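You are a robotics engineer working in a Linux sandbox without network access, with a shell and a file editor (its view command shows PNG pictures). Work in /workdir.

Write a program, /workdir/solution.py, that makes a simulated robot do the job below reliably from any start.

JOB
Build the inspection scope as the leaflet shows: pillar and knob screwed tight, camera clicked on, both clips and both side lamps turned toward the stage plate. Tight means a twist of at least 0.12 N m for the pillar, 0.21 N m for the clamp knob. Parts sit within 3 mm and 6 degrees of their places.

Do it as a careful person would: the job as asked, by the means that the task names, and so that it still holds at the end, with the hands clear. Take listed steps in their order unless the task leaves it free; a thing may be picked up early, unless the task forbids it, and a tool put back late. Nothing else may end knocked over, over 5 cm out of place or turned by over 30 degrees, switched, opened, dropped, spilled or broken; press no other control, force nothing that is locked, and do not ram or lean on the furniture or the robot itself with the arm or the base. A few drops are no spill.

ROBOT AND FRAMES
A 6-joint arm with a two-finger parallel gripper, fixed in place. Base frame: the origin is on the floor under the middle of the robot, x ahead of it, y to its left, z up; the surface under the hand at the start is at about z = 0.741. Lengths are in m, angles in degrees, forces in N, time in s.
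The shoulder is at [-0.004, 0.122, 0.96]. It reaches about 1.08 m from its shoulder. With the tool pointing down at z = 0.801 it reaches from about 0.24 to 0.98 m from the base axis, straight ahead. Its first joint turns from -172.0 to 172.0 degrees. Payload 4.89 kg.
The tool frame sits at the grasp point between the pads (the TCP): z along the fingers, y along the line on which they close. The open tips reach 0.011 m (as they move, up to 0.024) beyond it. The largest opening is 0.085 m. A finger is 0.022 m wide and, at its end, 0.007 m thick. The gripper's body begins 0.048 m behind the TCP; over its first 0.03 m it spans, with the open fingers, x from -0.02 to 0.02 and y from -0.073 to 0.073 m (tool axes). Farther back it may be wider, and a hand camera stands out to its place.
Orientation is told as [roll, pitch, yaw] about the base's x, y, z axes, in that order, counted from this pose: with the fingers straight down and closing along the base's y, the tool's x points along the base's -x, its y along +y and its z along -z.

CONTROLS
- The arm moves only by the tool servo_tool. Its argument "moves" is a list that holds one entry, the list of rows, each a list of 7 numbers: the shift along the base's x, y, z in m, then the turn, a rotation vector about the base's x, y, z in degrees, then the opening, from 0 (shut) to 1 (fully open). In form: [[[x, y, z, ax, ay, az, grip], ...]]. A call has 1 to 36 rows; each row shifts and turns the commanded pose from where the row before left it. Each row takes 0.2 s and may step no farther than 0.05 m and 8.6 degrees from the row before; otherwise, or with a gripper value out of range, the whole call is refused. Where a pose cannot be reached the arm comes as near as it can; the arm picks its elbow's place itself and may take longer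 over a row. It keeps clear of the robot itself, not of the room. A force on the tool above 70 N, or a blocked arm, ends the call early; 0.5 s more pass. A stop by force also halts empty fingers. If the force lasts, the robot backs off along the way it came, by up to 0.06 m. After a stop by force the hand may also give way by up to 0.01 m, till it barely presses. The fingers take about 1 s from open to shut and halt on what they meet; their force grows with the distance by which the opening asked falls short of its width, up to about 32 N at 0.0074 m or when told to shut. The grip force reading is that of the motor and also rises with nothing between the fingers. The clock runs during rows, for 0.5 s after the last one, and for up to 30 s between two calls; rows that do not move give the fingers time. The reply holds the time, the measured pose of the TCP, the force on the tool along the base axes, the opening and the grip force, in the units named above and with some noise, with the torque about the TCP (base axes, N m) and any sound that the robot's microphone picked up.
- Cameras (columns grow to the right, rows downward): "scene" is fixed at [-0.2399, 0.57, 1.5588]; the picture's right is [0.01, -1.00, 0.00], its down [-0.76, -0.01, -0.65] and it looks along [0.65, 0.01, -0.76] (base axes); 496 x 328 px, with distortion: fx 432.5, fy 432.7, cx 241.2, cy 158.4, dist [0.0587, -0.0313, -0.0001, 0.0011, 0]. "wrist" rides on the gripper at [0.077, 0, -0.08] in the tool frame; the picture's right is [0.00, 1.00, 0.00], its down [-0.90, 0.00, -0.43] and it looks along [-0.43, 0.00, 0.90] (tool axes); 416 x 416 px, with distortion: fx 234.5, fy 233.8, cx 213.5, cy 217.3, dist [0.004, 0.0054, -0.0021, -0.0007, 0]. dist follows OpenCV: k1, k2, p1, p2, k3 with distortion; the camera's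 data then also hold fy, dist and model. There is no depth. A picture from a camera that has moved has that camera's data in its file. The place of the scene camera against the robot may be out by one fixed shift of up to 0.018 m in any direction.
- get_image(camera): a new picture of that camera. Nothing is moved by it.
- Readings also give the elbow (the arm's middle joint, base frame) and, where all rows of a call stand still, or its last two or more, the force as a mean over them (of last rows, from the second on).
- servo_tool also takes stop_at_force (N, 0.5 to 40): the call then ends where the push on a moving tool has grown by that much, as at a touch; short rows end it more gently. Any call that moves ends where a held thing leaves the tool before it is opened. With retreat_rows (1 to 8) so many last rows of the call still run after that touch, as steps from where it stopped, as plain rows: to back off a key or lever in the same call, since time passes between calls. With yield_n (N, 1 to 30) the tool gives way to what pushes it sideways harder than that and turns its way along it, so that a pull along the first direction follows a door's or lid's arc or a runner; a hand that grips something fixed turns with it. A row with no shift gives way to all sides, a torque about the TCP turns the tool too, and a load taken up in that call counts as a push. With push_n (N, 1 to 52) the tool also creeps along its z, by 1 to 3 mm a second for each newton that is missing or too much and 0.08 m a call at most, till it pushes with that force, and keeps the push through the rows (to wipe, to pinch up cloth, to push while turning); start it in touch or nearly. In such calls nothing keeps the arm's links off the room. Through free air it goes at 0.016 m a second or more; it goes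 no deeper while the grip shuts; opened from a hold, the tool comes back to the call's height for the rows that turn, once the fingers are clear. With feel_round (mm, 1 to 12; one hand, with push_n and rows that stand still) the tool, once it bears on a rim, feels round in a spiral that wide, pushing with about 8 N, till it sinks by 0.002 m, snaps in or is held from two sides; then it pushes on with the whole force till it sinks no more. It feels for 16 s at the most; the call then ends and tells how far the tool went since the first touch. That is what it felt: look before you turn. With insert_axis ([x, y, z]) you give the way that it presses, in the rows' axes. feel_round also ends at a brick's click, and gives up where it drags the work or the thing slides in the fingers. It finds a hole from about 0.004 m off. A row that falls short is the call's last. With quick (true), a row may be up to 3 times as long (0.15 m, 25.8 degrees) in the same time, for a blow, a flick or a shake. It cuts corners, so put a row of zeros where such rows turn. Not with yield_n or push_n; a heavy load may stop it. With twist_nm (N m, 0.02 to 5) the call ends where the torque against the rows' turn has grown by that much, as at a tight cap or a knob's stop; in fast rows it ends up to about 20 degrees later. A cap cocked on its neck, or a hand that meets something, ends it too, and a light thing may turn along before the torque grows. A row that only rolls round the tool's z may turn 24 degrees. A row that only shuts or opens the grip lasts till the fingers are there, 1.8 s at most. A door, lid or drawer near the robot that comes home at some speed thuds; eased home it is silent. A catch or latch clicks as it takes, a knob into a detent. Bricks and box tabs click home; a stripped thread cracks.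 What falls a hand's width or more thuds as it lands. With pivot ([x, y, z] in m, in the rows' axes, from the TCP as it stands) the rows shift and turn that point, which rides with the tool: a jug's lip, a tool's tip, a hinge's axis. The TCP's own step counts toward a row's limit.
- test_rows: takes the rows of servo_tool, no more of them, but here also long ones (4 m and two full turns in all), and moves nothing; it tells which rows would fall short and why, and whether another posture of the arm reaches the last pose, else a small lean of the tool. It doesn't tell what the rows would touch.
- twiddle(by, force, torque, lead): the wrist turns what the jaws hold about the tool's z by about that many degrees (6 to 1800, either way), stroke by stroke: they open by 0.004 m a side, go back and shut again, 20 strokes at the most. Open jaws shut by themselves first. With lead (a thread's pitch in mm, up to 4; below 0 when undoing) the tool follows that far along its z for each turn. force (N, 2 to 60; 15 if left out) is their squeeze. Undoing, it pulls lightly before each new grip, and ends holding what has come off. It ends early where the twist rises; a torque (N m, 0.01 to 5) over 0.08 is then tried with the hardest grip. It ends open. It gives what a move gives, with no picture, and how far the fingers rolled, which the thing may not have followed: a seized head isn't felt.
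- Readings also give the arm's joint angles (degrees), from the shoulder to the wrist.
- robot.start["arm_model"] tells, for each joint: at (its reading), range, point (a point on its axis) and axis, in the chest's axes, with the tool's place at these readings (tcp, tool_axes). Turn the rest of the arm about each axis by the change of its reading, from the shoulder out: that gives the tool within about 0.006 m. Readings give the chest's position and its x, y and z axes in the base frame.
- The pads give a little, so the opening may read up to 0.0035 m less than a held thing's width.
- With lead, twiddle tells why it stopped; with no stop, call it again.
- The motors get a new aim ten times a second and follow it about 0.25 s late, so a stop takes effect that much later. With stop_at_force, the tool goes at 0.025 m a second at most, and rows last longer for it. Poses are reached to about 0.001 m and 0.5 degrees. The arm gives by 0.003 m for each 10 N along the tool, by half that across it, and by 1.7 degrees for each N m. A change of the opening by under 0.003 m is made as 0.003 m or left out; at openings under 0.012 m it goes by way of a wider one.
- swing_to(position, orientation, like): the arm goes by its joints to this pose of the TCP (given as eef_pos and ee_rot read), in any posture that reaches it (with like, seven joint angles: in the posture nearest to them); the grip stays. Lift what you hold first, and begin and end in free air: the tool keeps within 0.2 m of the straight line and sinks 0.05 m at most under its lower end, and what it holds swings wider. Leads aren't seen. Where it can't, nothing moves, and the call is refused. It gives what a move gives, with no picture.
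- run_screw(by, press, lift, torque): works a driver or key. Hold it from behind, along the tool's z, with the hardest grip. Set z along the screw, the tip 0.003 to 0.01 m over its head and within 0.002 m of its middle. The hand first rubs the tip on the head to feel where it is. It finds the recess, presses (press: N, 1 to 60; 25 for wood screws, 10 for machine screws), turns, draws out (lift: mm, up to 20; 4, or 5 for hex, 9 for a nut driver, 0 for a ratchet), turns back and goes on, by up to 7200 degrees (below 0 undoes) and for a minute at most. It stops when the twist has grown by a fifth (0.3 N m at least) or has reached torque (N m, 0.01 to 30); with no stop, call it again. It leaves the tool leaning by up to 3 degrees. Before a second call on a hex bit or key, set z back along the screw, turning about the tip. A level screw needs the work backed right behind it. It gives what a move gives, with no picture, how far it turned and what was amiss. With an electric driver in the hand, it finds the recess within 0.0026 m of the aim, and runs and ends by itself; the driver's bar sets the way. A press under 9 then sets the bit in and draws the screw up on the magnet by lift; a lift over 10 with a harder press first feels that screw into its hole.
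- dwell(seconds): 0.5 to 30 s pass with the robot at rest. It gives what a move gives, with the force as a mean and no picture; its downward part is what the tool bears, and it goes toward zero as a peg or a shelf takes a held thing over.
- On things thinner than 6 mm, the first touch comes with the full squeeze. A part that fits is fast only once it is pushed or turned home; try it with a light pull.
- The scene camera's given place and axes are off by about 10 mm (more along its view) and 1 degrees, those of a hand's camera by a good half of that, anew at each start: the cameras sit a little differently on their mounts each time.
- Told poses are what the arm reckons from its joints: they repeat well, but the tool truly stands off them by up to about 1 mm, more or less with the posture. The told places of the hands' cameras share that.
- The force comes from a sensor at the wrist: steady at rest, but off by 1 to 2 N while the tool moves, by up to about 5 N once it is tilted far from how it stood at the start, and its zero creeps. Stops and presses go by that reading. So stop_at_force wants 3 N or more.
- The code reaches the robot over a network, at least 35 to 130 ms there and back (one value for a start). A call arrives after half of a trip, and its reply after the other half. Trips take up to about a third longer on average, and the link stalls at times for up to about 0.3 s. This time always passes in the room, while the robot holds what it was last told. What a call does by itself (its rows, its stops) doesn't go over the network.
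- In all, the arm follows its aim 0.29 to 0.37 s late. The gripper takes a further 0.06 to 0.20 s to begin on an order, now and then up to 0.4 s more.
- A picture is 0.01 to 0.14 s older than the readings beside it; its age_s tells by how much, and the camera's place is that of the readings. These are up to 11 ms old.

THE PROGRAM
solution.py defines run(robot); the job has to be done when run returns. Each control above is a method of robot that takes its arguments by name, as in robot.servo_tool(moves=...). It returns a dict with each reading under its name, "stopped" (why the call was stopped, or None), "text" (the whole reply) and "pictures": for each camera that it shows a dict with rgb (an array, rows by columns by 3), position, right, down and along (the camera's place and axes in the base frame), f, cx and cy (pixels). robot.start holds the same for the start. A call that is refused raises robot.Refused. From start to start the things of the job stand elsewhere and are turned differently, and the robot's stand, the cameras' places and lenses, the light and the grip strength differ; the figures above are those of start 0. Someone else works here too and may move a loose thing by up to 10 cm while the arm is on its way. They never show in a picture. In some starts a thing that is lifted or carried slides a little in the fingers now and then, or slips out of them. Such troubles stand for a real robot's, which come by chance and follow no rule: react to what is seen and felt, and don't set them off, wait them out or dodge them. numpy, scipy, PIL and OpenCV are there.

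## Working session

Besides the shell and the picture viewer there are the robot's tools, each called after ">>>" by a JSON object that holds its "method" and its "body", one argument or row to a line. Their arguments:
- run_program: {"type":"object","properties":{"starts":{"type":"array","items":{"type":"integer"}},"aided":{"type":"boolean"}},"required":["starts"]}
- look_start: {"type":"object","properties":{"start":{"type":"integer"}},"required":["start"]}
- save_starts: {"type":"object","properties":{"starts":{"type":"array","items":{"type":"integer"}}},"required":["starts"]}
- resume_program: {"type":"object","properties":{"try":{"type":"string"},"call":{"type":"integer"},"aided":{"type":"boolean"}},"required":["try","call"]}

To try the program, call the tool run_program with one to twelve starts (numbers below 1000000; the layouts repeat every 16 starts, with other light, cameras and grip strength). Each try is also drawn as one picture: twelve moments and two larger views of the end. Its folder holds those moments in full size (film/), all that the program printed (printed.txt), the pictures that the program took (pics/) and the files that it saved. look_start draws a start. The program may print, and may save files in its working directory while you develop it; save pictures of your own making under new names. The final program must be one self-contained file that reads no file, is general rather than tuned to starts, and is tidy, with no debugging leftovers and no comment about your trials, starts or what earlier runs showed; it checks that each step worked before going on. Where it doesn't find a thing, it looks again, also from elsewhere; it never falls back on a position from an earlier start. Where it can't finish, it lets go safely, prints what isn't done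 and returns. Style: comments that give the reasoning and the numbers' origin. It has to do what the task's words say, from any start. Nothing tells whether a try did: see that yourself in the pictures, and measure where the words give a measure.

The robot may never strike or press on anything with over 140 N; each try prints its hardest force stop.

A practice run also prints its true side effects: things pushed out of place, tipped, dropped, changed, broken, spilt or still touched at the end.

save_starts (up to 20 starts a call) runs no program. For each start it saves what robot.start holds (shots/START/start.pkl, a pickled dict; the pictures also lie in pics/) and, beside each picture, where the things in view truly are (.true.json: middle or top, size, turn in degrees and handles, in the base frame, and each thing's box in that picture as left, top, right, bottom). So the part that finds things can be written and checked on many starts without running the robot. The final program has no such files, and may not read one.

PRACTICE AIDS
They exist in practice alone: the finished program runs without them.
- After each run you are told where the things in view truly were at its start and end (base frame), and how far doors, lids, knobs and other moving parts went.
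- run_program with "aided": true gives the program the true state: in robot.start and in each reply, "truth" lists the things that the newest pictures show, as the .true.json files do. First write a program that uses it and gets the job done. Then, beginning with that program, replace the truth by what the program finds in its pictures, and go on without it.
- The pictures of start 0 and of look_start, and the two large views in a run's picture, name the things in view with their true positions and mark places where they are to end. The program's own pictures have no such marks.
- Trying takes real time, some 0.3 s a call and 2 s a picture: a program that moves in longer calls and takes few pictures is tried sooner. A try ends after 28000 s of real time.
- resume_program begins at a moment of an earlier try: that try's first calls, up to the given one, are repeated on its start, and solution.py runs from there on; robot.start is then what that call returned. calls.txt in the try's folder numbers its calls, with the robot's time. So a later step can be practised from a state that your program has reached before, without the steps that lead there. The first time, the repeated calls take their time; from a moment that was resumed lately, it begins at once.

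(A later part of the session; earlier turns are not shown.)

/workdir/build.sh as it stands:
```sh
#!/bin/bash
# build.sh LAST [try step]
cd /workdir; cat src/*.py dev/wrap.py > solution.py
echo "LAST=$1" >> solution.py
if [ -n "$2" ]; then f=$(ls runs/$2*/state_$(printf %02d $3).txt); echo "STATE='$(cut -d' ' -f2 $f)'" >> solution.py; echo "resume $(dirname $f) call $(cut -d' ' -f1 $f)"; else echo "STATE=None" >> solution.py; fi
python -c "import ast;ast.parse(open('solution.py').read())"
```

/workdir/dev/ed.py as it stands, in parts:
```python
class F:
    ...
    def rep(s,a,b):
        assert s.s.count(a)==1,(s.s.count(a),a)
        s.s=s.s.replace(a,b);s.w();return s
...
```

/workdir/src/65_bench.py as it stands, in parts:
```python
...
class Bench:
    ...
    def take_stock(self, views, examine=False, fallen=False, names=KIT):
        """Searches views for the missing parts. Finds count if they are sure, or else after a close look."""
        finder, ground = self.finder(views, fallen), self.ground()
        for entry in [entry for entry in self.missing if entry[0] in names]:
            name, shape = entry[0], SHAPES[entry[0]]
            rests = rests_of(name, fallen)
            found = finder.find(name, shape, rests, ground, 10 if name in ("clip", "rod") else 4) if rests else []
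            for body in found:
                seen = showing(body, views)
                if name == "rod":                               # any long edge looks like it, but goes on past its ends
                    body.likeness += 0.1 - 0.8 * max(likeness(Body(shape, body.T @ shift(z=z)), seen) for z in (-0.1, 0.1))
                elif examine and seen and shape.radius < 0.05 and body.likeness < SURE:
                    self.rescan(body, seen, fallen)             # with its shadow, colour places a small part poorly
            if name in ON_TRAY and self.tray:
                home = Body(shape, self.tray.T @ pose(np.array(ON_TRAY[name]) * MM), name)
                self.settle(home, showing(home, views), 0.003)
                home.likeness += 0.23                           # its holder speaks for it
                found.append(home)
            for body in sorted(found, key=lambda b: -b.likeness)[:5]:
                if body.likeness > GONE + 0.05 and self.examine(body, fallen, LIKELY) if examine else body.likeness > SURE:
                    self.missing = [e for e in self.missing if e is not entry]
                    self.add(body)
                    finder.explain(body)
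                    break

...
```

View /workdir/v/a.png

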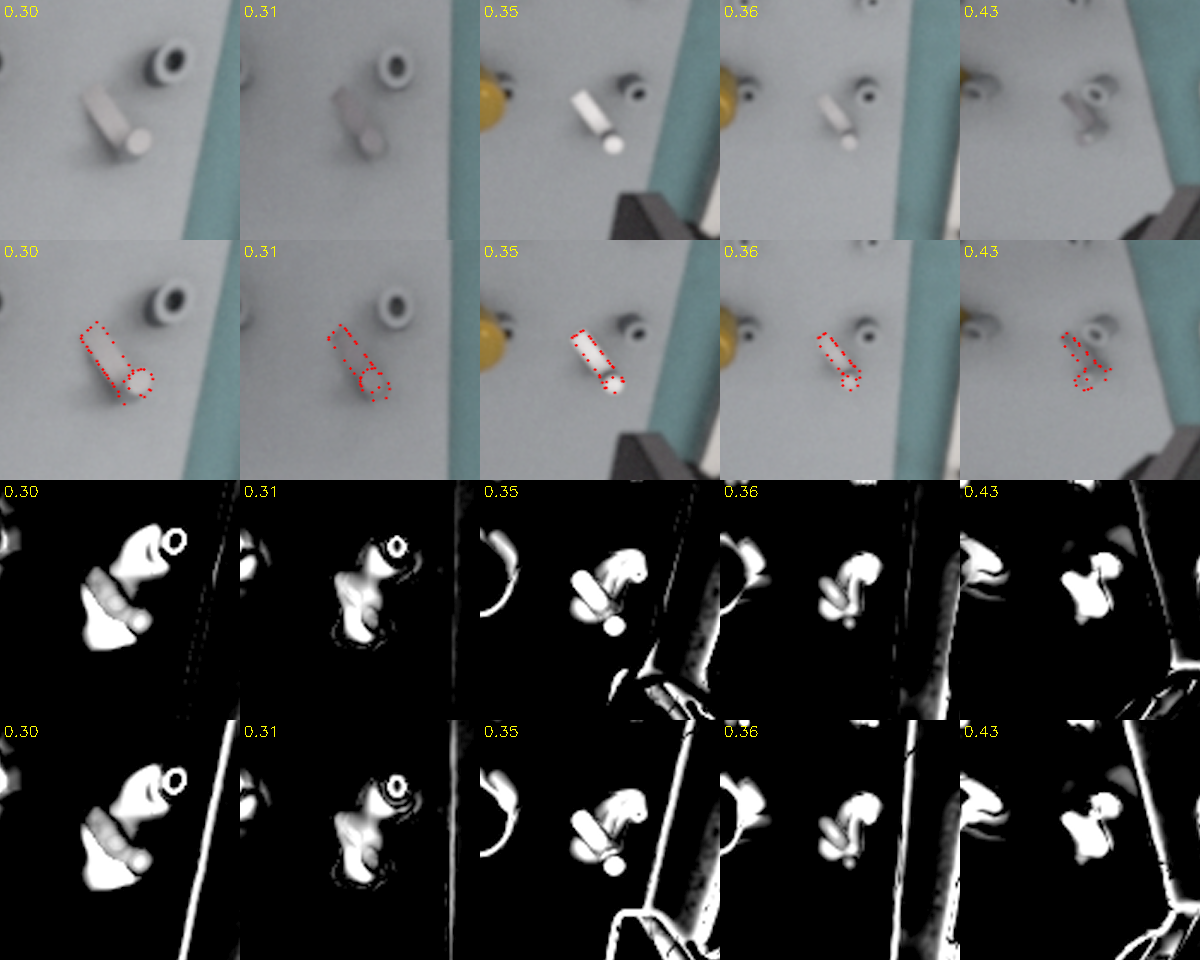

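```bash
cd /workdir && python - <<'E'
exec(open('dev/ed.py').read())
f=F('src/65_bench.py')
f.rep("key=lambda b: -b.likeness)[:5]:","key=lambda b: -b.likeness)[:8]:")
E
grep -n "likeness)\[:" src/65_bench.py; cat dev/ed.py; cat src/*.py > v/all.py; python dev/undef.py v/all.py | grep -v "unused local"; cat dev/wrap.py
```

```text
198:            for body in sorted(found, key=lambda b: -b.likeness)[:8]:
class F:
    def __init__(s,p): s.p='/workdir/'+p;s.s=open(s.p).read()
    def rep(s,a,b):
        assert s.s.count(a)==1,(s.s.count(a),a)
        s.s=s.s.replace(a,b);s.w();return s
    def between(s,a,b,new):
        assert s.s.count(a)==1,(s.s.count(a),a)
        i=s.s.index(a);j=s.s.index(b,i) if b else len(s.s);s.s=s.s[:i]+new+s.s[j:];s.w();return s
    def w(s): open(s.p,'w').write(s.s)
undefined SPY strokes
unused globals ['run']
unused attrs set() {'__init__'}


# ================================================================= practice wrapper
import builtins, pickle, sys, time, traceback, base64, zlib
np.set_printoptions(precision=2, suppress=True, linewidth=200)
def fmt(T):
    s=step_between(np.eye(4),T); return np.round(np.r_[s[:3]*1000,np.degrees(s[3:])],2)
PLAIN={"joints allow a turn about the tool's z of",'time_s','eef_pos','ee_rot','wrist_force','mean force','wrist_torque','gripper_width','grasp_force','joint angles','elbow','chest position','chest axes'};LOUD={'pass_rim'}
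class Spy:
    def __init__(s,r,n=0): s.r=r;s.start=r.start;s.n=n;s.Refused=r.Refused;s.last=r.start;s.truth=[];s.log=open('log.txt','w')
    def note(s,*a): builtins.print(s.n,*a,file=s.log,flush=True)
    def __getattr__(s,name):
        def call(**k):
            r=getattr(s.r,name)(**k);s.n+=1
            if r.get('truth'): s.truth+=r['truth']
            if name=='get_image': return r
            s.last=r;f=sys._getframe(1);who=[]
            while f and len(who)<2:
                if f.f_code.co_name not in('follow','line','reach','move','<lambda>','inner'): who.append(f.f_code.co_name)
                f=f.f_back
            extra=[l for l in r['text'].split('\n') if l.split(':')[0] not in PLAIN and not l.startswith('stopped')]
            F=np.array(r.get('mean force',r['wrist_force']))
            if r['stopped'] or extra or np.linalg.norm(F)>4 or who[0] in LOUD:
                s.note('/'.join(who),np.round(np.array(r['eef_pos'])*1000,1),'F',F.round(1),'M',(np.array(r['wrist_torque'])*100).round().astype(int),'w%.1f'%(r['gripper_width']*1000),(r['stopped'] or '')[:60],*extra)
            return r
        return call
def overlay(view,centre,half,sc,bodies,label):
    u=view.project(np.array([centre]))[0];M=np.array([[sc,0,-(u[0]-half)*sc],[0,sc,-(u[1]-half)*sc]],float)
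    im=cv2.warpAffine(view.rgb[:,:,::-1],M,(int(2*half*sc),)*2,flags=cv2.INTER_CUBIC);im=(255*(im/255.)**.65).astype(np.uint8)
    for b in bodies:
        e=visible_edges(view,b,[o for o in bodies if o is not b],4.0)
        for q in e.uv@M[:,:2].T+M[:,2]: cv2.circle(im,(int(q[0]*8),int(q[1]*8)),6,(0,0,255) if b is bodies[0] else (0,255,0),-1,cv2.LINE_AA,3)
    cv2.putText(im,label,(3,16),0,.5,(0,255,255),1);cv2.imwrite('o_%04d.png'%SPY.n,im)
def after(cls,name):
    def deco(fn):
        old=getattr(cls,name) if isinstance(cls,type) else cls[name]
        def inner(*a,**k):
            pre=getattr(fn,'pre',lambda *a,**k:None)(*a,**k);r=old(*a,**k);fn(r,pre,*a,**k);return r
        setattr(cls,name,inner) if isinstance(cls,type) else cls.__setitem__(name,inner)
        return fn
    return deco
@after(Hand,'sight')
def _s(r,pre,s,view):
    b=s.bench.held;c=s.grasp.contact;SPY.note('sight',b.name,'%.2f'%b.likeness,fmt(inv(pre@c)@s.arm.in_hand@c))
    overlay(view,b.T[:3,3],80,2,[b,s.bench.base]+s.bench.built,'%d %s %.2f'%(SPY.n,b.name,b.likeness))
_s.pre=lambda s,view:s.arm.in_hand
@after(Builder,'aims')
def _a(r,pre,s,step,yaw,view): SPY.note('aims base',fmt(inv(pre)@s.bench.base.T)[:3],'aim',*[fmt(inv(s.bench.base.T@step.seat)@T)[:3] for T in r],'part',fmt(inv(r[0])@s.hand.part)[:5],'lag',fmt(inv(s.arm.aim)@s.arm.tool))
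_a.pre=lambda s,*a:s.bench.base.T
@after(Bench,'examine')
def _e(r,pre,s,body,*a):
    SPY.note('examine',body.name,r,'%.2f'%body.likeness,fmt(inv(pre)@body.T),'tilt %.0f'%tilt_of(body.T),np.round(apply(inv(s.mat),body.middle)*1000))
    if s.close_views: overlay(s.close_views[-1],body.middle,80,2,[body],'%d ex %s %.2f'%(SPY.n,body.name,body.likeness))
_e.pre=lambda s,body,*a:body.T
@after(globals(),'plan_move')
def _p(r,pre,k,t,m,body,*a):
    g=r[0];SPY.note('plan',body.name,g and '%.1f lean %d/%d'%(g.cost,tilt_of(body.T@g.T@DOWN),tilt_of(g.goal@g.T@DOWN)),r[1],g and fmt(g.T@shift(z=tip_reach(g.width)))[:3])
@after(Builder,'confirm')
def _c(r,pre,s,step,body): SPY.note('confirm',body.name,r,'%.2f'%body.likeness,s.bench.base and fmt(inv(s.seat_of(step))@body.T))
@after(Builder,'lower')
def _l(r,pre,s,*a): SPY.note('home',fmt(inv(r[0])@s.hand.part)[:3],(s.arm.feel()-r[1])[:3])
@after(Builder,'inspect')
def _i(r,pre,s,body,*a):
    if body.name in('lens arm','ring lamp') and hasattr(body,'step'): SPY.note('inspect arm',body.name,'%.2f'%body.likeness,fmt(inv(s.seat_of(body.step))@body.T))
@after(Bench,'recover')
def _r(r,pre,s,name): SPY.note('recovered',name)
@after(globals(),'front_first')
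def _f(r,pre,*a): SPY.note('front %.2f yaw %.0f'%(r[1],yaw_of(r[0])))
@after(Hand,'take')
def _t(r,pre,s,body,g): SPY.note('took',body.name,'w%.1f'%(s.arm.opening*1000),fmt(s.arm.in_hand@g.T))
def print(*a):
    SPY.note('PRINT',*a)
    if CUR: snapshot(CUR[0],CUR[1],'trouble_%04d.txt'%SPY.n)
CUR=[]
class Pk(pickle.Pickler):
    def persistent_id(s,o):
        for k,v in SHARED.items():
            if v is o: return k
        return 'none' if isinstance(o,(View,Terrain)) else None
class Uk(pickle.Unpickler):
    def persistent_load(s,k): return SHARED.get(k)
    def find_class(s,m,n): return globals()[n] if n in('Builder','Arm','Bench','Hand','Body','Kinematics','Grasp','Step') else super().find_class(m,n)
def snapshot(b,i,name=None):
    import io
    b.bench._terrain=None,None;f=io.BytesIO();Pk(f).dump((b,i,SPY.n));open(name or 'state_%02d.txt'%i,'w').write('%d %s'%(SPY.n,base64.b64encode(zlib.compress(f.getvalue())).decode()))
def run(robot):
    import io,types
    global SPY,SHARED
    SPY=Spy(robot);SHARED={'robot':SPY,'TRAY':TRAY,**{'s'+k:v for k,v in SHAPES.items()},**{'step%d'%i:s for i,s in enumerate(STEPS)}}
    if __name__ not in sys.modules or not hasattr(sys.modules[__name__],'Builder'):
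        m=types.ModuleType(__name__);m.__dict__.update(globals());sys.modules[__name__]=m
    if STATE: b,first,SPY.n=Uk(io.BytesIO(zlib.decompress(base64.b64decode(STATE)))).load()
    else:
        b,first=Builder(SPY),0;b.survey()
        SPY.note('survey',fmt(b.arm.mount),b.bench.missing,[(p.name,round(p.likeness,2)) for p in b.bench.loose])
        if SPY.truth:
            bad=[]
            for p in b.bench.loose+[b.bench.base]:
                d=min([np.linalg.norm(p.middle-t['centre']) for t in SPY.truth if p.name.split()[0] in t['name'] and p.name.split()[-1] in t['name']] or [9])
                if d>.0045: bad.append('%s %.0fmm %.2f'%(p.name,d*1e3,p.likeness))
            dup=[p.name for p in b.bench.loose for q in b.bench.loose if id(p)<id(q) and np.linalg.norm(p.middle-q.middle)<.02]
            builtins.print('SURVEY',SPY.n,'missing',b.bench.missing,'bad',bad,'dup',dup,'tray',b.bench.tray is not None)
    for i,step in list(enumerate(STEPS))[first:LAST]:
        CUR[:]=b,i;snapshot(b,i);SPY.note('=====',i,step.name,'t=%.0f'%SPY.last['time_s'],'cpu=%.0f'%time.process_time(),'MB=%.0f'%(__import__('resource').getrusage(0).ru_maxrss/1024))
        try: b.do(step)
        except Exception:
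            builtins.print('FAILED at',i,step.name,traceback.format_exc().strip().split('\n')[-1]);SPY.note(traceback.format_exc());snapshot(b,i,'trouble_end.txt');b.retire(step);return
    snapshot(b,LAST)
    if LAST==16: b.retire(step);SPY.note('retired')
```

```bash
cd /workdir && cat dev/sum.sh dev/lg.sh; grep -n "STEP\|== " runs/027_start44/log.txt | head -40
```

```text
#!/bin/bash
# sum.sh RUN... : steps, troubles and the arms' yaw
for r in "$@"; do echo "## $r"; awk '/=====/{printf "%s:%s ",$1,$3} /PRINT/{$2="";printf "\n  !%s ",$0} /recovered/{printf "(rec %s) ",$3} /inspect arm lens/{y=$NF=="]"?$(NF-1):$NF; sub(/]/,"",y); printf "<%.1f> ",y} /confirm .* False/{printf "(%s unconfirmed %s) ",$3,$5} /retired/{printf "END"}' /workdir/runs/$r/log.txt | cut -c1-600 | head -${N:-12}; echo; done
#!/bin/bash
# lg.sh TRY FROM TO [pattern]
awk -v a=$2 -v b=$3 '$1+0>=a && $1+0<=b' /workdir/runs/$1/log.txt | grep -E "${4:-.}" | sed 's/stopped in row \([0-9]*\): the force on the tool changed by as much a*s*/STOP\1/; s/joints allow.*\]//; s/  */ /g; s/\[ /[/g' | cut -c1-${5:-140}
5:64 ===== 0 pillar t=143 cpu=37 MB=461
84:252 ===== 1 rod t=551 cpu=51 MB=461
100:288 ===== 2 plate t=633 cpu=66 MB=461
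129:350 ===== 3 long sleeve t=765 cpu=88 MB=461
148:393 ===== 4 clip t=859 cpu=97 MB=461
164:429 ===== 5 clip t=934 cpu=103 MB=461
180:461 ===== 6 ring lamp t=998 cpu=106 MB=461
198:495 ===== 7 short sleeve t=1058 cpu=110 MB=461
220:534 ===== 8 lens arm t=1152 cpu=127 MB=461
244:590 ===== 9 washer t=1269 cpu=133 MB=641
260:626 ===== 10 knob t=1336 cpu=137 MB=641
374:865 ===== 11 lamp t=1841 cpu=156 MB=641
396:927 ===== 12 lamp t=1980 cpu=175 MB=641
430:1058 ===== 13 lens t=2328 cpu=235 MB=641
447:1100 ===== 14 adapter t=2414 cpu=243 MB=641
463:1136 ===== 15 camera t=2484 cpu=249 MB=641
```

```bash
cd /workdir && dev/lg.sh 027_start44 660 865 'stroke [0-9]|inspect|PRINT|confirm|plan|took' 110 | awk 'NR%2==0 || !/stroke/' | head -70; ./build.sh 16
```

```text
661 stroke 60 -15 [1. 0.7 2.8] 0.03
663 stroke 120 45 [0.3 1.5 3.7] -0.0
668 stroke 180 -15 [-1.1 0.7 0. ] 0.05
670 stroke 240 45 [-1.3 -1.7 -0.4] 0.02
675 stroke 300 -15 [1.1 1.3 2.8] 0.04
677 stroke 360 45 [0.9 1.9 2.4] -0.02
682 stroke 420 -15 [-0.1 -1.9 3.2] -0.01
684 stroke 480 45 [-1.4 -0.8 2.2] -0.08
689 stroke 540 -15 [1.2 0.9 0.7] 0.06
691 stroke 600 45 [2.3 -0.9 -0.1] 0.01
696 stroke 660 -15 [0.8 -0. 2.8] 0.06
698 stroke 720 45 [-0.4 -0.9 3.7] -0.01
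703 stroke 780 -15 [0.6 -0.9 0. ] -0.02
705 stroke 840 45 [2.8 -0.7 -0.2] -0.03
710 stroke 900 -15 [-1. 0.9 2.4] -0.01
712 stroke 960 45 [0.2 -0.2 3.5] -0.01
717 stroke 1020 -15 [0.3 -1.1 2.5] 0.01
719 stroke 1080 45 [0.3 -1.9 3.1] 0.03
724 stroke 1140 -15 [1.9 0.2 0.6] -0.04
726 stroke 1200 45 [0. -0.7 3.3] -0.0
731 stroke 1260 -15 [-0.4 -0.6 2.6] -0.01
733 stroke 1320 45 [0.1 0.4 0.8] -0.07
738 stroke 1380 -15 [0.2 -0.3 3. ] 0.03
740 stroke 1440 45 [-0.5 0.4 2.9] -0.03
745 stroke 1500 -15 [0.7 1.3 3.1] 0.05
747 stroke 1560 45 [3.1 1.2 3.5] -0.02
752 stroke 1620 -15 [2. 0.9 0.3] -0.02
754 stroke 1680 45 [0.2 -3.9 0.2] -0.02
759 stroke 1740 -15 [-1.5 -1.4 2.6] 0.02
761 stroke 1800 45 [-0.1 0.7 2.6] 0.01
766 stroke 1860 -15 [0.2 0.5 1.8] 0.03
768 stroke 1920 45 [2.2 1.6 2.6] -0.0
773 stroke 1980 -15 [-1.1 -2.4 2.4] 0.06
775 stroke 2040 45 [-1.7 -2.9 0.8] 0.05
780 stroke 2100 -15 [0.5 1.9 3. ] 0.04
782 stroke 2160 45 [-0.2 1.7 2.2] 0.04
787 stroke 2220 -15 [1.3 0.7 -0.1] 0.12
793 confirm knob True 0.57 [-0.53 0.2 -0.69 -0.03 0.74 105.22]
797 inspect arm lens arm 0.53 [-0.06 0.24 -0.68 -0.07 0.35 -4.11]
799 inspect arm ring lamp 0.46 [-0.09 -0.12 -0.07 0.02 0.07 -3.54]
806 took knob w32.0 [0.17 0. 0.08 0. 0.01 -0. ]
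810 stroke 30 -15 [2.1 0.5 0.8] -0.11
812 stroke 90 45 [-2.9 0.6 0.5] -0.03
823 inspect arm lens arm 0.57 [-1.31 0.42 -0.44 -0.37 0.61 -2.04]
825 inspect arm ring lamp 0.45 [-0.82 0.03 0.2 0.01 -0.76 -2.6 ]
832 took lens arm w21.9 [-0.37 0. 0.25 0. -0.27 -0. ]
839 inspect arm lens arm 0.54 [-1.05 0.8 -0.67 -0.2 0.09 1.25]
846 took knob w32.0 [-0.11 0. 0.44 0. -0.09 -0. ]
851 stroke 60 -15 [0.6 1. 2.5] 0.07
853 stroke 120 45 [0.2 -0.7 2.9] 0.34
863 inspect arm lens arm 0.55 [-0.12 0.75 -1.23 -0.06 1.04 -0.43]
865 inspect arm ring lamp 0.43 [-0.24 0.28 -0.53 0.16 0.55 -1.93]
```

>>> {"method": "run_program", "body": {
  "starts": [56,48,60,34,35,36,39,43,45]
}}

```text
start 56: the program ran to its end; ended at 2158 s after 927 calls; force stops 0; side effects: none; picture: runs/028_start56/film.png
truly, at the start (base frame, m): scope base middle [0.514, 0.669, 0.76], turned -47.0 degrees; stage plate middle [0.437, 0.921, 0.746], turned 93.0 degrees; stage clip middle [0.417, 0.548, 0.75], turned 123.0 degrees; side lamp middle [0.701, 0.614, 0.752], turned 105.0 degrees; stage clip middle [0.581, 0.504, 0.755], turned -95.0 degrees; side lamp middle [0.468, 0.373, 0.747], turned 15.0 degrees; guide rod middle [0.745, 0.522, 0.813], turned -45.0 degrees; long sleeve middle [0.31, 0.631, 0.772], turned 48.0 degrees; short sleeve middle [0.572, 0.303, 0.757], turned -68.0 degrees; ring lamp middle [0.362, 0.79, 0.751], turned -54.0 degrees; lens arm middle [0.207, 0.808, 0.753], turned -27.0 degrees; top washer middle [0.642, 0.328, 0.757], turned -45.0 degrees; zoom lens middle [0.33, 0.542, 0.789], turned -28.0 degrees; camera adapter middle [0.617, 0.433, 0.767], turned -40.0 degrees; pillar middle [0.791, 0.477, 0.821], turned -45.0 degrees; clamp knob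 middle [0.778, 0.591, 0.755], turned 72.0 degrees
truly, at the end (base frame, m): scope base middle [0.515, 0.669, 0.76], turned -47.0 degrees; stage plate middle [0.498, 0.654, 0.76], turned 72.0 degrees; stage clip middle [0.522, 0.629, 0.767], turned 134.0 degrees; side lamp middle [0.488, 0.721, 0.792], turned -79.0 degrees; stage clip middle [0.475, 0.679, 0.767], turned -47.0 degrees; side lamp middle [0.567, 0.639, 0.793], turned 166.0 degrees; guide rod middle [0.579, 0.73, 0.822], turned -78.0 degrees; long sleeve middle [0.557, 0.709, 0.786], turned 120.0 degrees; short sleeve middle [0.557, 0.709, 0.849], turned -44.0 degrees; ring lamp middle [0.528, 0.683, 0.825], turned -48.0 degrees; lens arm middle [0.533, 0.687, 0.875], turned -47.0 degrees; top washer middle [0.557, 0.71, 0.889], turned 6.0 degrees; zoom lens middle [0.498, 0.655, 0.884], turned 59.0 degrees; camera adapter middle [0.498, 0.654, 0.933], turned -35.0 degrees; clamp knob middle [0.557, 0.709, 0.905], turned -134.0 degrees; video camera middle [0.498, 0.654, 0.973], turned -47.0 degrees

start 48: the program ran to its end; ended at 2403 s after 1129 calls; force stops 0; side effects: none; picture: runs/028_start48/film.png
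truly, at the start (base frame, m): scope base middle [0.487, 0.727, 0.76], turned -45.0 degrees; stage plate middle [0.318, 0.658, 0.746], turned 103.0 degrees; stage clip middle [0.341, 0.613, 0.747], turned -172.0 degrees; side lamp middle [0.411, 0.426, 0.749], turned 148.0 degrees; stage clip middle [0.508, 0.482, 0.755], turned -67.0 degrees; side lamp middle [0.532, 0.607, 0.75], turned 100.0 degrees; guide rod middle [0.71, 0.557, 0.813], turned -45.0 degrees; long sleeve middle [0.695, 0.501, 0.777], turned -159.0 degrees; short sleeve middle [0.401, 0.601, 0.757], turned 150.0 degrees; ring lamp middle [0.359, 0.861, 0.751], turned 132.0 degrees; lens arm middle [0.2, 0.905, 0.753], turned -94.0 degrees; top washer middle [0.607, 0.363, 0.757], turned -45.0 degrees; zoom lens middle [0.205, 0.747, 0.789], turned -32.0 degrees; camera adapter middle [0.819, 0.596, 0.762], turned 77.0 degrees; pillar middle [0.755, 0.512, 0.821], turned -45.0 degrees; clamp knob middle [0.378, 0.497, 0.755], turned -176.0 degrees
truly, at the end (base frame, m): scope base middle [0.487, 0.727, 0.76], turned -45.0 degrees; stage plate middle [0.471, 0.711, 0.76], turned -161.0 degrees; stage clip middle [0.447, 0.736, 0.767], turned -44.0 degrees; side lamp middle [0.538, 0.7, 0.792], turned 169.0 degrees; stage clip middle [0.497, 0.687, 0.767], turned 135.0 degrees; side lamp middle [0.458, 0.778, 0.792], turned -78.0 degrees; guide rod middle [0.549, 0.79, 0.822], turned -97.0 degrees; long sleeve middle [0.528, 0.768, 0.786], turned -75.0 degrees; short sleeve middle [0.528, 0.768, 0.849], turned -77.0 degrees; ring lamp middle [0.5, 0.741, 0.825], turned -46.0 degrees; lens arm middle [0.504, 0.744, 0.875], turned -45.0 degrees; top washer middle [0.528, 0.769, 0.889], turned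 -50.0 degrees; zoom lens middle [0.471, 0.711, 0.884], turned 18.0 degrees; camera adapter middle [0.471, 0.711, 0.933], turned 3.0 degrees; clamp knob middle [0.528, 0.768, 0.905], turned -64.0 degrees; video camera middle [0.471, 0.711, 0.973], turned -45.0 degrees

start 60: the program ran to its end; ended at 2882 s after 1312 calls; force stops 0; side effects: none; picture: runs/028_start60/film.png
truly, at the start (base frame, m): scope base middle [0.592, 0.678, 0.76], turned -54.0 degrees; stage plate middle [0.497, 0.491, 0.746], turned -133.0 degrees; stage clip middle [0.674, 0.209, 0.75], turned 49.0 degrees; side lamp middle [0.749, 0.25, 0.747], turned 111.0 degrees; stage clip middle [0.441, 0.599, 0.75], turned 134.0 degrees; side lamp middle [0.775, 0.321, 0.75], turned -76.0 degrees; guide rod middle [0.78, 0.487, 0.813], turned -45.0 degrees; long sleeve middle [0.868, 0.575, 0.772], turned -117.0 degrees; short sleeve middle [0.54, 0.31, 0.757], turned 23.0 degrees; ring lamp middle [0.399, 0.753, 0.751], turned -55.0 degrees; lens arm middle [0.391, 0.935, 0.753], turned 163.0 degrees; top washer middle [0.677, 0.293, 0.757], turned -45.0 degrees; zoom lens middle [0.318, 0.599, 0.789], turned 15.0 degrees; camera adapter middle [0.616, 0.256, 0.762], turned 13.0 degrees; pillar middle [0.826, 0.442, 0.821], turned -45.0 degrees; clamp knob middle [0.402, 0.486, 0.755], turned -44.0 degrees
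truly, at the end (base frame, m): scope base middle [0.592, 0.678, 0.76], turned -54.0 degrees; stage plate middle [0.574, 0.664, 0.76], turned -123.0 degrees; stage clip middle [0.596, 0.637, 0.767], turned 126.0 degrees; side lamp middle [0.572, 0.735, 0.793], turned -87.0 degrees; stage clip middle [0.554, 0.693, 0.767], turned -54.0 degrees; side lamp middle [0.639, 0.643, 0.792], turned 159.0 degrees; guide rod middle [0.664, 0.73, 0.822], turned -20.0 degrees; long sleeve middle [0.639, 0.712, 0.786], turned -44.0 degrees; short sleeve middle [0.639, 0.712, 0.849], turned -73.0 degrees; ring lamp middle [0.608, 0.69, 0.825], turned -55.0 degrees; lens arm middle [0.612, 0.694, 0.875], turned -56.0 degrees; top washer middle [0.64, 0.712, 0.889], turned 94.0 degrees; zoom lens middle [0.573, 0.667, 0.884], turned -147.0 degrees; camera adapter middle [0.573, 0.667, 0.933], turned -180.0 degrees; clamp knob middle [0.639, 0.712, 0.905], turned -123.0 degrees; video camera middle [0.573, 0.667, 0.973], turned -56.0 degrees

start 34: the program ran to its end; ended at 2186 s after 922 calls; force stops 0; side effects: vm lamp0 on the floor; picture: runs/028_start34/film.png
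truly, at the start (base frame, m): scope base middle [0.511, 0.671, 0.76], turned -45.0 degrees; stage plate middle [0.343, 0.877, 0.746], turned 138.0 degrees; stage clip middle [0.749, 0.319, 0.745], turned 63.0 degrees; side lamp middle [0.691, 0.26, 0.747], turned 104.0 degrees; stage clip middle [0.348, 0.512, 0.75], turned 148.0 degrees; side lamp middle [0.765, 0.386, 0.753], turned 19.0 degrees; guide rod middle [0.745, 0.522, 0.813], turned -45.0 degrees; long sleeve middle [0.623, 0.392, 0.777], turned 114.0 degrees; short sleeve middle [0.898, 0.632, 0.757], turned -20.0 degrees; ring lamp middle [0.424, 0.925, 0.751], turned 42.0 degrees; lens arm middle [0.182, 0.807, 0.753], turned 160.0 degrees; top washer middle [0.642, 0.328, 0.757], turned -45.0 degrees; zoom lens middle [0.411, 0.76, 0.789], turned -79.0 degrees; camera adapter middle [0.552, 0.334, 0.758], turned -45.0 degrees; pillar middle [0.791, 0.477, 0.821], turned -45.0 degrees; clamp knob middle [0.478, 0.389, 0.755], turned 115.0 degrees
truly, at the end (base frame, m): scope base middle [0.511, 0.671, 0.76], turned -45.0 degrees; stage plate middle [0.495, 0.656, 0.76], turned -19.0 degrees; stage clip middle [0.471, 0.68, 0.767], turned -45.0 degrees; stage clip middle [0.52, 0.631, 0.767], turned 135.0 degrees; side lamp middle [0.564, 0.642, 0.793], turned 168.0 degrees; guide rod middle [0.573, 0.733, 0.822], turned -70.0 degrees; long sleeve middle [0.552, 0.712, 0.786], turned 39.0 degrees; short sleeve middle [0.552, 0.712, 0.849], turned 5.0 degrees; ring lamp middle [0.524, 0.685, 0.825], turned -46.0 degrees; lens arm middle [0.528, 0.689, 0.875], turned 134.0 degrees; top washer middle [0.553, 0.712, 0.889], turned 82.0 degrees; zoom lens middle [0.411, 0.76, 0.789], turned -79.0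 degrees; camera adapter middle [0.552, 0.334, 0.758], turned -45.0 degrees; clamp knob middle [0.552, 0.712, 0.905], turned 6.0 degrees; video camera middle [0.678, 0.723, 0.765], turned 123.0 degrees
FAILED at 12 lamp <run_path>.Hopeless: the lamp is nowhere to be seen

start 35: the program ran to its end; ended at 1302 s after 538 calls; force stops 0; side effects: none; picture: runs/028_start35/film.png
truly, at the start (base frame, m): scope base middle [0.544, 0.559, 0.76], turned -45.0 degrees; stage plate middle [0.386, 0.823, 0.746], turned 17.0 degrees; stage clip middle [0.583, 0.205, 0.748], turned 49.0 degrees; side lamp middle [0.349, 0.571, 0.749], turned -122.0 degrees; stage clip middle [0.701, 0.653, 0.75], turned 78.0 degrees; side lamp middle [0.781, 0.294, 0.754], turned 85.0 degrees; guide rod middle [0.798, 0.391, 0.813], turned -52.0 degrees; long sleeve middle [0.74, 0.607, 0.772], turned 35.0 degrees; short sleeve middle [0.449, 0.359, 0.757], turned -50.0 degrees; ring lamp middle [0.474, 0.69, 0.751], turned -49.0 degrees; lens arm middle [0.271, 0.755, 0.753], turned -134.0 degrees; top washer middle [0.673, 0.211, 0.757], turned -52.0 degrees; zoom lens middle [0.267, 0.637, 0.789], turned -157.0 degrees; camera adapter middle [0.892, 0.391, 0.758], turned -55.0 degrees; pillar middle [0.838, 0.341, 0.821], turned -52.0 degrees; clamp knob middle [0.649, 0.354, 0.761], turned 35.0 degrees
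truly, at the end (base frame, m): scope base middle [0.545, 0.559, 0.76], turned -45.0 degrees; stage plate middle [0.529, 0.543, 0.76], turned -179.0 degrees; stage clip middle [0.553, 0.519, 0.767], turned 135.0 degrees; side lamp middle [0.349, 0.571, 0.749], turned -122.0 degrees; stage clip middle [0.504, 0.568, 0.767], turned -45.0 degrees; side lamp middle [0.781, 0.294, 0.754], turned 85.0 degrees; guide rod middle [0.606, 0.621, 0.822], turned -150.0 degrees; long sleeve middle [0.586, 0.6, 0.786], turned 9.0 degrees; short sleeve middle [0.585, 0.6, 0.849], turned 51.0 degrees; ring lamp middle [0.558, 0.573, 0.824], turned -46.0 degrees; lens arm middle [0.562, 0.576, 0.874], turned -45.0 degrees; top washer middle [0.585, 0.6, 0.89], turned 135.0 degrees; zoom lens middle [0.267, 0.637, 0.789], turned -157.0 degrees; camera adapter middle [0.892, 0.391, 0.758], turned -55.0 degrees; pillar middle [0.585, 0.6, 0.83], turned -120.0 degrees; clamp knob middle [0.495, 0.711, 0.758], turned 75.0 degrees
FAILED at 10 knob <run_path>.Hopeless: the knob could not be fitted

start 36: the program ran to its end; ended at 1805 s after 758 calls; force stops 0; side effects: none; picture: runs/028_start36/film.png
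truly, at the start (base frame, m): scope base middle [0.466, 0.631, 0.76], turned -41.0 degrees; stage plate middle [0.3, 0.673, 0.746], turned -19.0 degrees; stage clip middle [0.565, 0.559, 0.752], turned -111.0 degrees; side lamp middle [0.527, 0.3, 0.753], turned -54.0 degrees; stage clip middle [0.325, 0.647, 0.748], turned -116.0 degrees; side lamp middle [0.869, 0.519, 0.749], turned -149.0 degrees; guide rod middle [0.71, 0.486, 0.813], turned -45.0 degrees; long sleeve middle [0.739, 0.563, 0.772], turned 135.0 degrees; short sleeve middle [0.563, 0.76, 0.757], turned 113.0 degrees; ring lamp middle [0.411, 0.828, 0.751], turned -44.0 degrees; lens arm middle [0.303, 0.879, 0.753], turned -75.0 degrees; top washer middle [0.607, 0.293, 0.757], turned -45.0 degrees; zoom lens middle [0.353, 0.502, 0.789], turned -69.0 degrees; camera adapter middle [0.7, 0.601, 0.762], turned 168.0 degrees; pillar middle [0.755, 0.441, 0.821], turned -45.0 degrees; clamp knob middle [0.394, 0.451, 0.755], turned -45.0 degrees
truly, at the end (base frame, m): scope base middle [0.466, 0.631, 0.76], turned -41.0 degrees; stage plate middle [0.452, 0.615, 0.76], turned -112.0 degrees; stage clip middle [0.477, 0.592, 0.767], turned 139.0 degrees; side lamp middle [0.527, 0.3, 0.753], turned -54.0 degrees; stage clip middle [0.289, 0.672, 0.747], turned -170.0 degrees; side lamp middle [0.869, 0.519, 0.749], turned -149.0 degrees; guide rod middle [0.524, 0.697, 0.822], turned 33.0 degrees; long sleeve middle [0.504, 0.675, 0.786], turned 177.0 degrees; short sleeve middle [0.563, 0.76, 0.757], turned 113.0 degrees; ring lamp middle [0.411, 0.828, 0.751], turned -44.0 degrees; lens arm middle [0.303, 0.879, 0.753], turned -75.0 degrees; top washer middle [0.607, 0.293, 0.757], turned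 -45.0 degrees; zoom lens middle [0.353, 0.502, 0.789], turned -69.0 degrees; camera adapter middle [0.7, 0.601, 0.762], turned 168.0 degrees; pillar middle [0.505, 0.675, 0.83], turned -90.0 degrees; clamp knob middle [0.425, 0.373, 0.755], turned -45.0 degrees
FAILED at 5 clip <run_path>.Hopeless: there is no way to take the clip

start 39: the program ran to its end; ended at 1412 s after 710 calls; force stops 0; side effects: none; picture: runs/028_start39/film.png
truly, at the start (base frame, m): scope base middle [0.75, 0.014, 0.76], turned -90.0 degrees; stage plate middle [0.778, 0.278, 0.746], turned 98.0 degrees; stage clip middle [0.522, -0.114, 0.75], turned 67.0 degrees; side lamp middle [0.897, -0.11, 0.749], turned 69.0 degrees; stage clip middle [0.575, -0.053, 0.75], turned 146.0 degrees; side lamp middle [0.73, -0.255, 0.754], turned -134.0 degrees; guide rod middle [0.796, -0.258, 0.813], turned -90.0 degrees; long sleeve middle [0.494, -0.3, 0.772], turned 97.0 degrees; short sleeve middle [0.624, -0.201, 0.762], turned -1.0 degrees; ring lamp middle [0.753, 0.186, 0.751], turned -86.0 degrees; lens arm middle [0.571, 0.355, 0.753], turned 75.0 degrees; top washer middle [0.586, -0.322, 0.757], turned -90.0 degrees; zoom lens middle [0.614, 0.176, 0.789], turned -22.0 degrees; camera adapter middle [0.958, -0.306, 0.762], turned -77.0 degrees; pillar middle [0.796, -0.322, 0.821], turned -90.0 degrees; clamp knob middle [0.729, -0.396, 0.755], turned 50.0 degrees
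truly, at the end (base frame, m): scope base middle [0.75, 0.014, 0.76], turned -89.0 degrees; stage plate middle [0.728, 0.014, 0.76], turned 144.0 degrees; stage clip middle [0.721, 0.304, 0.748], turned 20.0 degrees; side lamp middle [0.897, -0.11, 0.749], turned 69.0 degrees; stage clip middle [0.729, -0.02, 0.767], turned 91.0 degrees; side lamp middle [0.73, -0.255, 0.754], turned -134.0 degrees; guide rod middle [0.838, 0.016, 0.822], turned -102.0 degrees; long sleeve middle [0.808, 0.015, 0.786], turned -117.0 degrees; short sleeve middle [0.624, -0.201, 0.762], turned -1.0 degrees; ring lamp middle [0.753, 0.186, 0.751], turned -86.0 degrees; lens arm middle [0.571, 0.355, 0.753], turned 75.0 degrees; top washer middle [0.586, -0.322, 0.757], turned -90.0 degrees; zoom lens middle [0.614, 0.176, 0.789], turned -22.0 degrees; camera adapter middle [0.958, -0.306, 0.762], turned -77.0 degrees; pillar middle [0.808, 0.015, 0.83], turned -68.0 degrees; clamp knob middle [0.729, -0.396, 0.755], turned 50.0 degrees
FAILED at 5 clip <run_path>.Hopeless: the clip could not be fitted

start 43: the program ran to its end; ended at 1967 s after 796 calls; force stops 0; side effects: none; picture: runs/028_start43/film.png
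truly, at the start (base frame, m): scope base middle [0.412, 0.624, 0.76], turned -39.0 degrees; stage plate middle [0.143, 0.61, 0.746], turned 46.0 degrees; stage clip middle [0.454, 0.313, 0.75], turned 103.0 degrees; side lamp middle [0.2, 0.585, 0.749], turned -146.0 degrees; side lamp middle [0.294, 0.482, 0.749], turned 13.0 degrees; guide rod middle [0.639, 0.486, 0.813], turned -45.0 degrees; long sleeve middle [0.419, 0.826, 0.772], turned -157.0 degrees; ring lamp middle [0.266, 0.875, 0.751], turned -155.0 degrees; lens arm middle [0.086, 0.768, 0.753], turned -20.0 degrees; top washer middle [0.536, 0.293, 0.757], turned -45.0 degrees; zoom lens middle [0.177, 0.698, 0.789], turned -120.0 degrees; camera adapter middle [0.559, 0.349, 0.767], turned 19.0 degrees; pillar middle [0.684, 0.441, 0.821], turned -45.0 degrees; clamp knob middle [0.473, 0.404, 0.76], turned 173.0 degrees; video camera middle [0.652, 0.296, 0.764], turned -5.0 degrees; thumb nut middle [-0.018, 0.916, 0.749], turned -45.0 degrees
truly, at the end (base frame, m): scope base middle [0.412, 0.624, 0.76], turned -39.0 degrees; stage plate middle [0.398, 0.607, 0.76], turned 126.0 degrees; stage clip middle [0.424, 0.584, 0.767], turned 140.0 degrees; side lamp middle [0.379, 0.672, 0.792], turned -72.0 degrees; stage clip middle [0.371, 0.629, 0.767], turned -40.0 degrees; guide rod middle [0.467, 0.691, 0.822], turned -70.0 degrees; long sleeve middle [0.448, 0.668, 0.786], turned -108.0 degrees; short sleeve middle [0.448, 0.668, 0.849], turned 20.0 degrees; ring lamp middle [0.424, 0.638, 0.825], turned -39.0 degrees; lens arm middle [0.427, 0.643, 0.875], turned -40.0 degrees; top washer middle [0.449, 0.668, 0.889], turned -9.0 degrees; zoom lens middle [0.398, 0.607, 0.884], turned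 -33.0 degrees; camera adapter middle [0.397, 0.607, 0.933], turned 37.0 degrees; clamp knob middle [0.448, 0.668, 0.905], turned 113.0 degrees; video camera middle [0.397, 0.607, 0.973], turned -39.0 degrees

start 45: the program ran to its end; ended at 1607 s after 637 calls; force stops 0; side effects: none; picture: runs/028_start45/film.png
truly, at the start (base frame, m): scope base middle [0.476, 0.613, 0.76], turned -47.0 degrees; stage plate middle [0.311, 0.96, 0.746], turned -89.0 degrees; stage clip middle [0.407, 0.456, 0.75], turned -91.0 degrees; side lamp middle [0.53, 0.79, 0.749], turned 82.0 degrees; stage clip middle [0.47, 0.349, 0.75], turned 119.0 degrees; side lamp middle [0.718, 0.597, 0.749], turned -159.0 degrees; guide rod middle [0.71, 0.486, 0.813], turned -45.0 degrees; long sleeve middle [0.725, 0.406, 0.777], turned 133.0 degrees; short sleeve middle [0.76, 0.356, 0.757], turned 29.0 degrees; ring lamp middle [0.325, 0.748, 0.751], turned -18.0 degrees; lens arm middle [0.137, 0.798, 0.753], turned 127.0 degrees; top washer middle [0.607, 0.293, 0.757], turned -45.0 degrees; zoom lens middle [0.328, 0.523, 0.789], turned 20.0 degrees; camera adapter middle [0.829, 0.461, 0.758], turned 120.0 degrees; pillar middle [0.755, 0.441, 0.821], turned -45.0 degrees; clamp knob middle [0.588, 0.447, 0.76], turned -169.0 degrees
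truly, at the end (base frame, m): scope base middle [0.476, 0.613, 0.76], turned -47.0 degrees; stage plate middle [0.46, 0.599, 0.76], turned -100.0 degrees; stage clip middle [0.484, 0.573, 0.767], turned 133.0 degrees; side lamp middle [0.53, 0.79, 0.749], turned 82.0 degrees; stage clip middle [0.436, 0.624, 0.767], turned -47.0 degrees; side lamp middle [0.718, 0.597, 0.749], turned -159.0 degrees; guide rod middle [0.54, 0.674, 0.822], turned -75.0 degrees; long sleeve middle [0.518, 0.653, 0.786], turned -77.0 degrees; short sleeve middle [0.518, 0.653, 0.849], turned 147.0 degrees; ring lamp middle [0.49, 0.627, 0.825], turned -47.0 degrees; lens arm middle [0.494, 0.631, 0.875], turned -47.0 degrees; top washer middle [0.519, 0.653, 0.889], turned -1.0 degrees; zoom lens middle [0.328, 0.523, 0.789], turned 20.0 degrees; camera adapter middle [0.829, 0.461, 0.758], turned 120.0 degrees; clamp knob middle [0.518, 0.653, 0.905], turned -93.0 degrees; video camera middle [0.635, 0.496, 0.77], turned 23.0 degrees
FAILED at 11 lamp <run_path>.Hopeless: the lamp could not be fitted
```

```bash
cd /workdir; N=40 dev/sum.sh 028_start34 028_start35 028_start36 028_start39 028_start45
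```

```text
## 028_start34
58:0 
  !71  pillar: things have moved 116:1 152:2 183:3 
  !200  long sleeve: stopped in row 6: the held thing left the tool; the commanded pose is now the measured one (long unconfirmed False) (rec long) 272:4 303:5 379:6 
  !396  ring lamp: stopped in row 5: the held thing left the tool; the commanded pose is now the measured one (ring unconfirmed False) (rec ring) 447:7 479:8 
  !495  lens arm: stopped in row 7: the held thing left the tool; the commanded pose is now the measured one (lens unconfirmed False) (rec lens) 544:9 577:10 <-4.2> <-2.4> <1.2> <-1.0> 675:11 755:12 
  !796  lamp: stopped in row 7: the held thing left the tool; the commanded pose is now the measured one (lamp unconfirmed 0.49) 

## 028_start35
38:0 (pillar unconfirmed 0.48) (rec pillar) 111:1 148:2 179:3 213:4 244:5 277:6 311:7 345:8 379:9 412:10 
  !418  knob: things have moved (rec knob) 
  !465  knob: it doesn't get tight 
  !470  knob: it doesn't get tight 
  !475  knob: it doesn't get tight 
  !480  knob: it doesn't get tight 
  !485  knob: it doesn't get tight 
  !490  knob: it doesn't get tight 
  !495  knob: it doesn't get tight 
  !500  knob: it doesn't get tight 
  !505  knob: it doesn't get tight 
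  !510  knob: it doesn't get tight 
  !515  knob: it doesn't get tight 
  !520  knob: it doesn't get tight 
  !525  knob: it doesn't get tight 
  !530  knob: it doesn't get tight 
  !535  knob: it doesn't get tight 

## 028_start36
(rec base) 105:0 (rec clip) (pillar unconfirmed 0.37) (rec pillar) 231:1 279:2 (plate unconfirmed 0.62) 354:3 391:4 422:5 
  !442  clip: stopped in row 20: the held thing left the tool; the commanded pose is now the measured one (clip unconfirmed 0.34) (rec clip) (rec knob) 

## 028_start39
(rec base) 57:0 102:1 138:2 167:3 202:4 
  !218  clip: stopped in row 5: the held thing left the tool; the commanded pose is now the measured one (clip unconfirmed 0.69) (rec clip) 
  !249  clip: stopped in row 6: the held thing left the tool; the commanded pose is now the measured one (clip unconfirmed 0.58) (rec clip) 
  !280  clip: stopped in row 5: the held thing left the tool; the commanded pose is now the measured one (clip unconfirmed 0.64) (rec clip) 373:5 

## 028_start45
30:0 71:1 103:2 132:3 167:4 199:5 231:6 265:7 303:8 338:9 372:10 <-4.1> <-1.9> <1.7> <-0.2> 475:11 
  !485  lamp: things have moved 
  !495  lamp: things have moved 
  !505  lamp: things have moved 
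  !515  lamp: things have moved 
  !525  lamp: things have moved 
  !535  lamp: things have moved 
  !545  lamp: things have moved 
  !555  lamp: things have moved 
  !565  lamp: things have moved 
  !575  lamp: things have moved 
  !585  lamp: things have moved 
  !595  lamp: things have moved 
  !605  lamp: things have moved 
  !615  lamp: things have moved 
  !625  lamp: things have moved 
  !635  lamp: things have moved 
```

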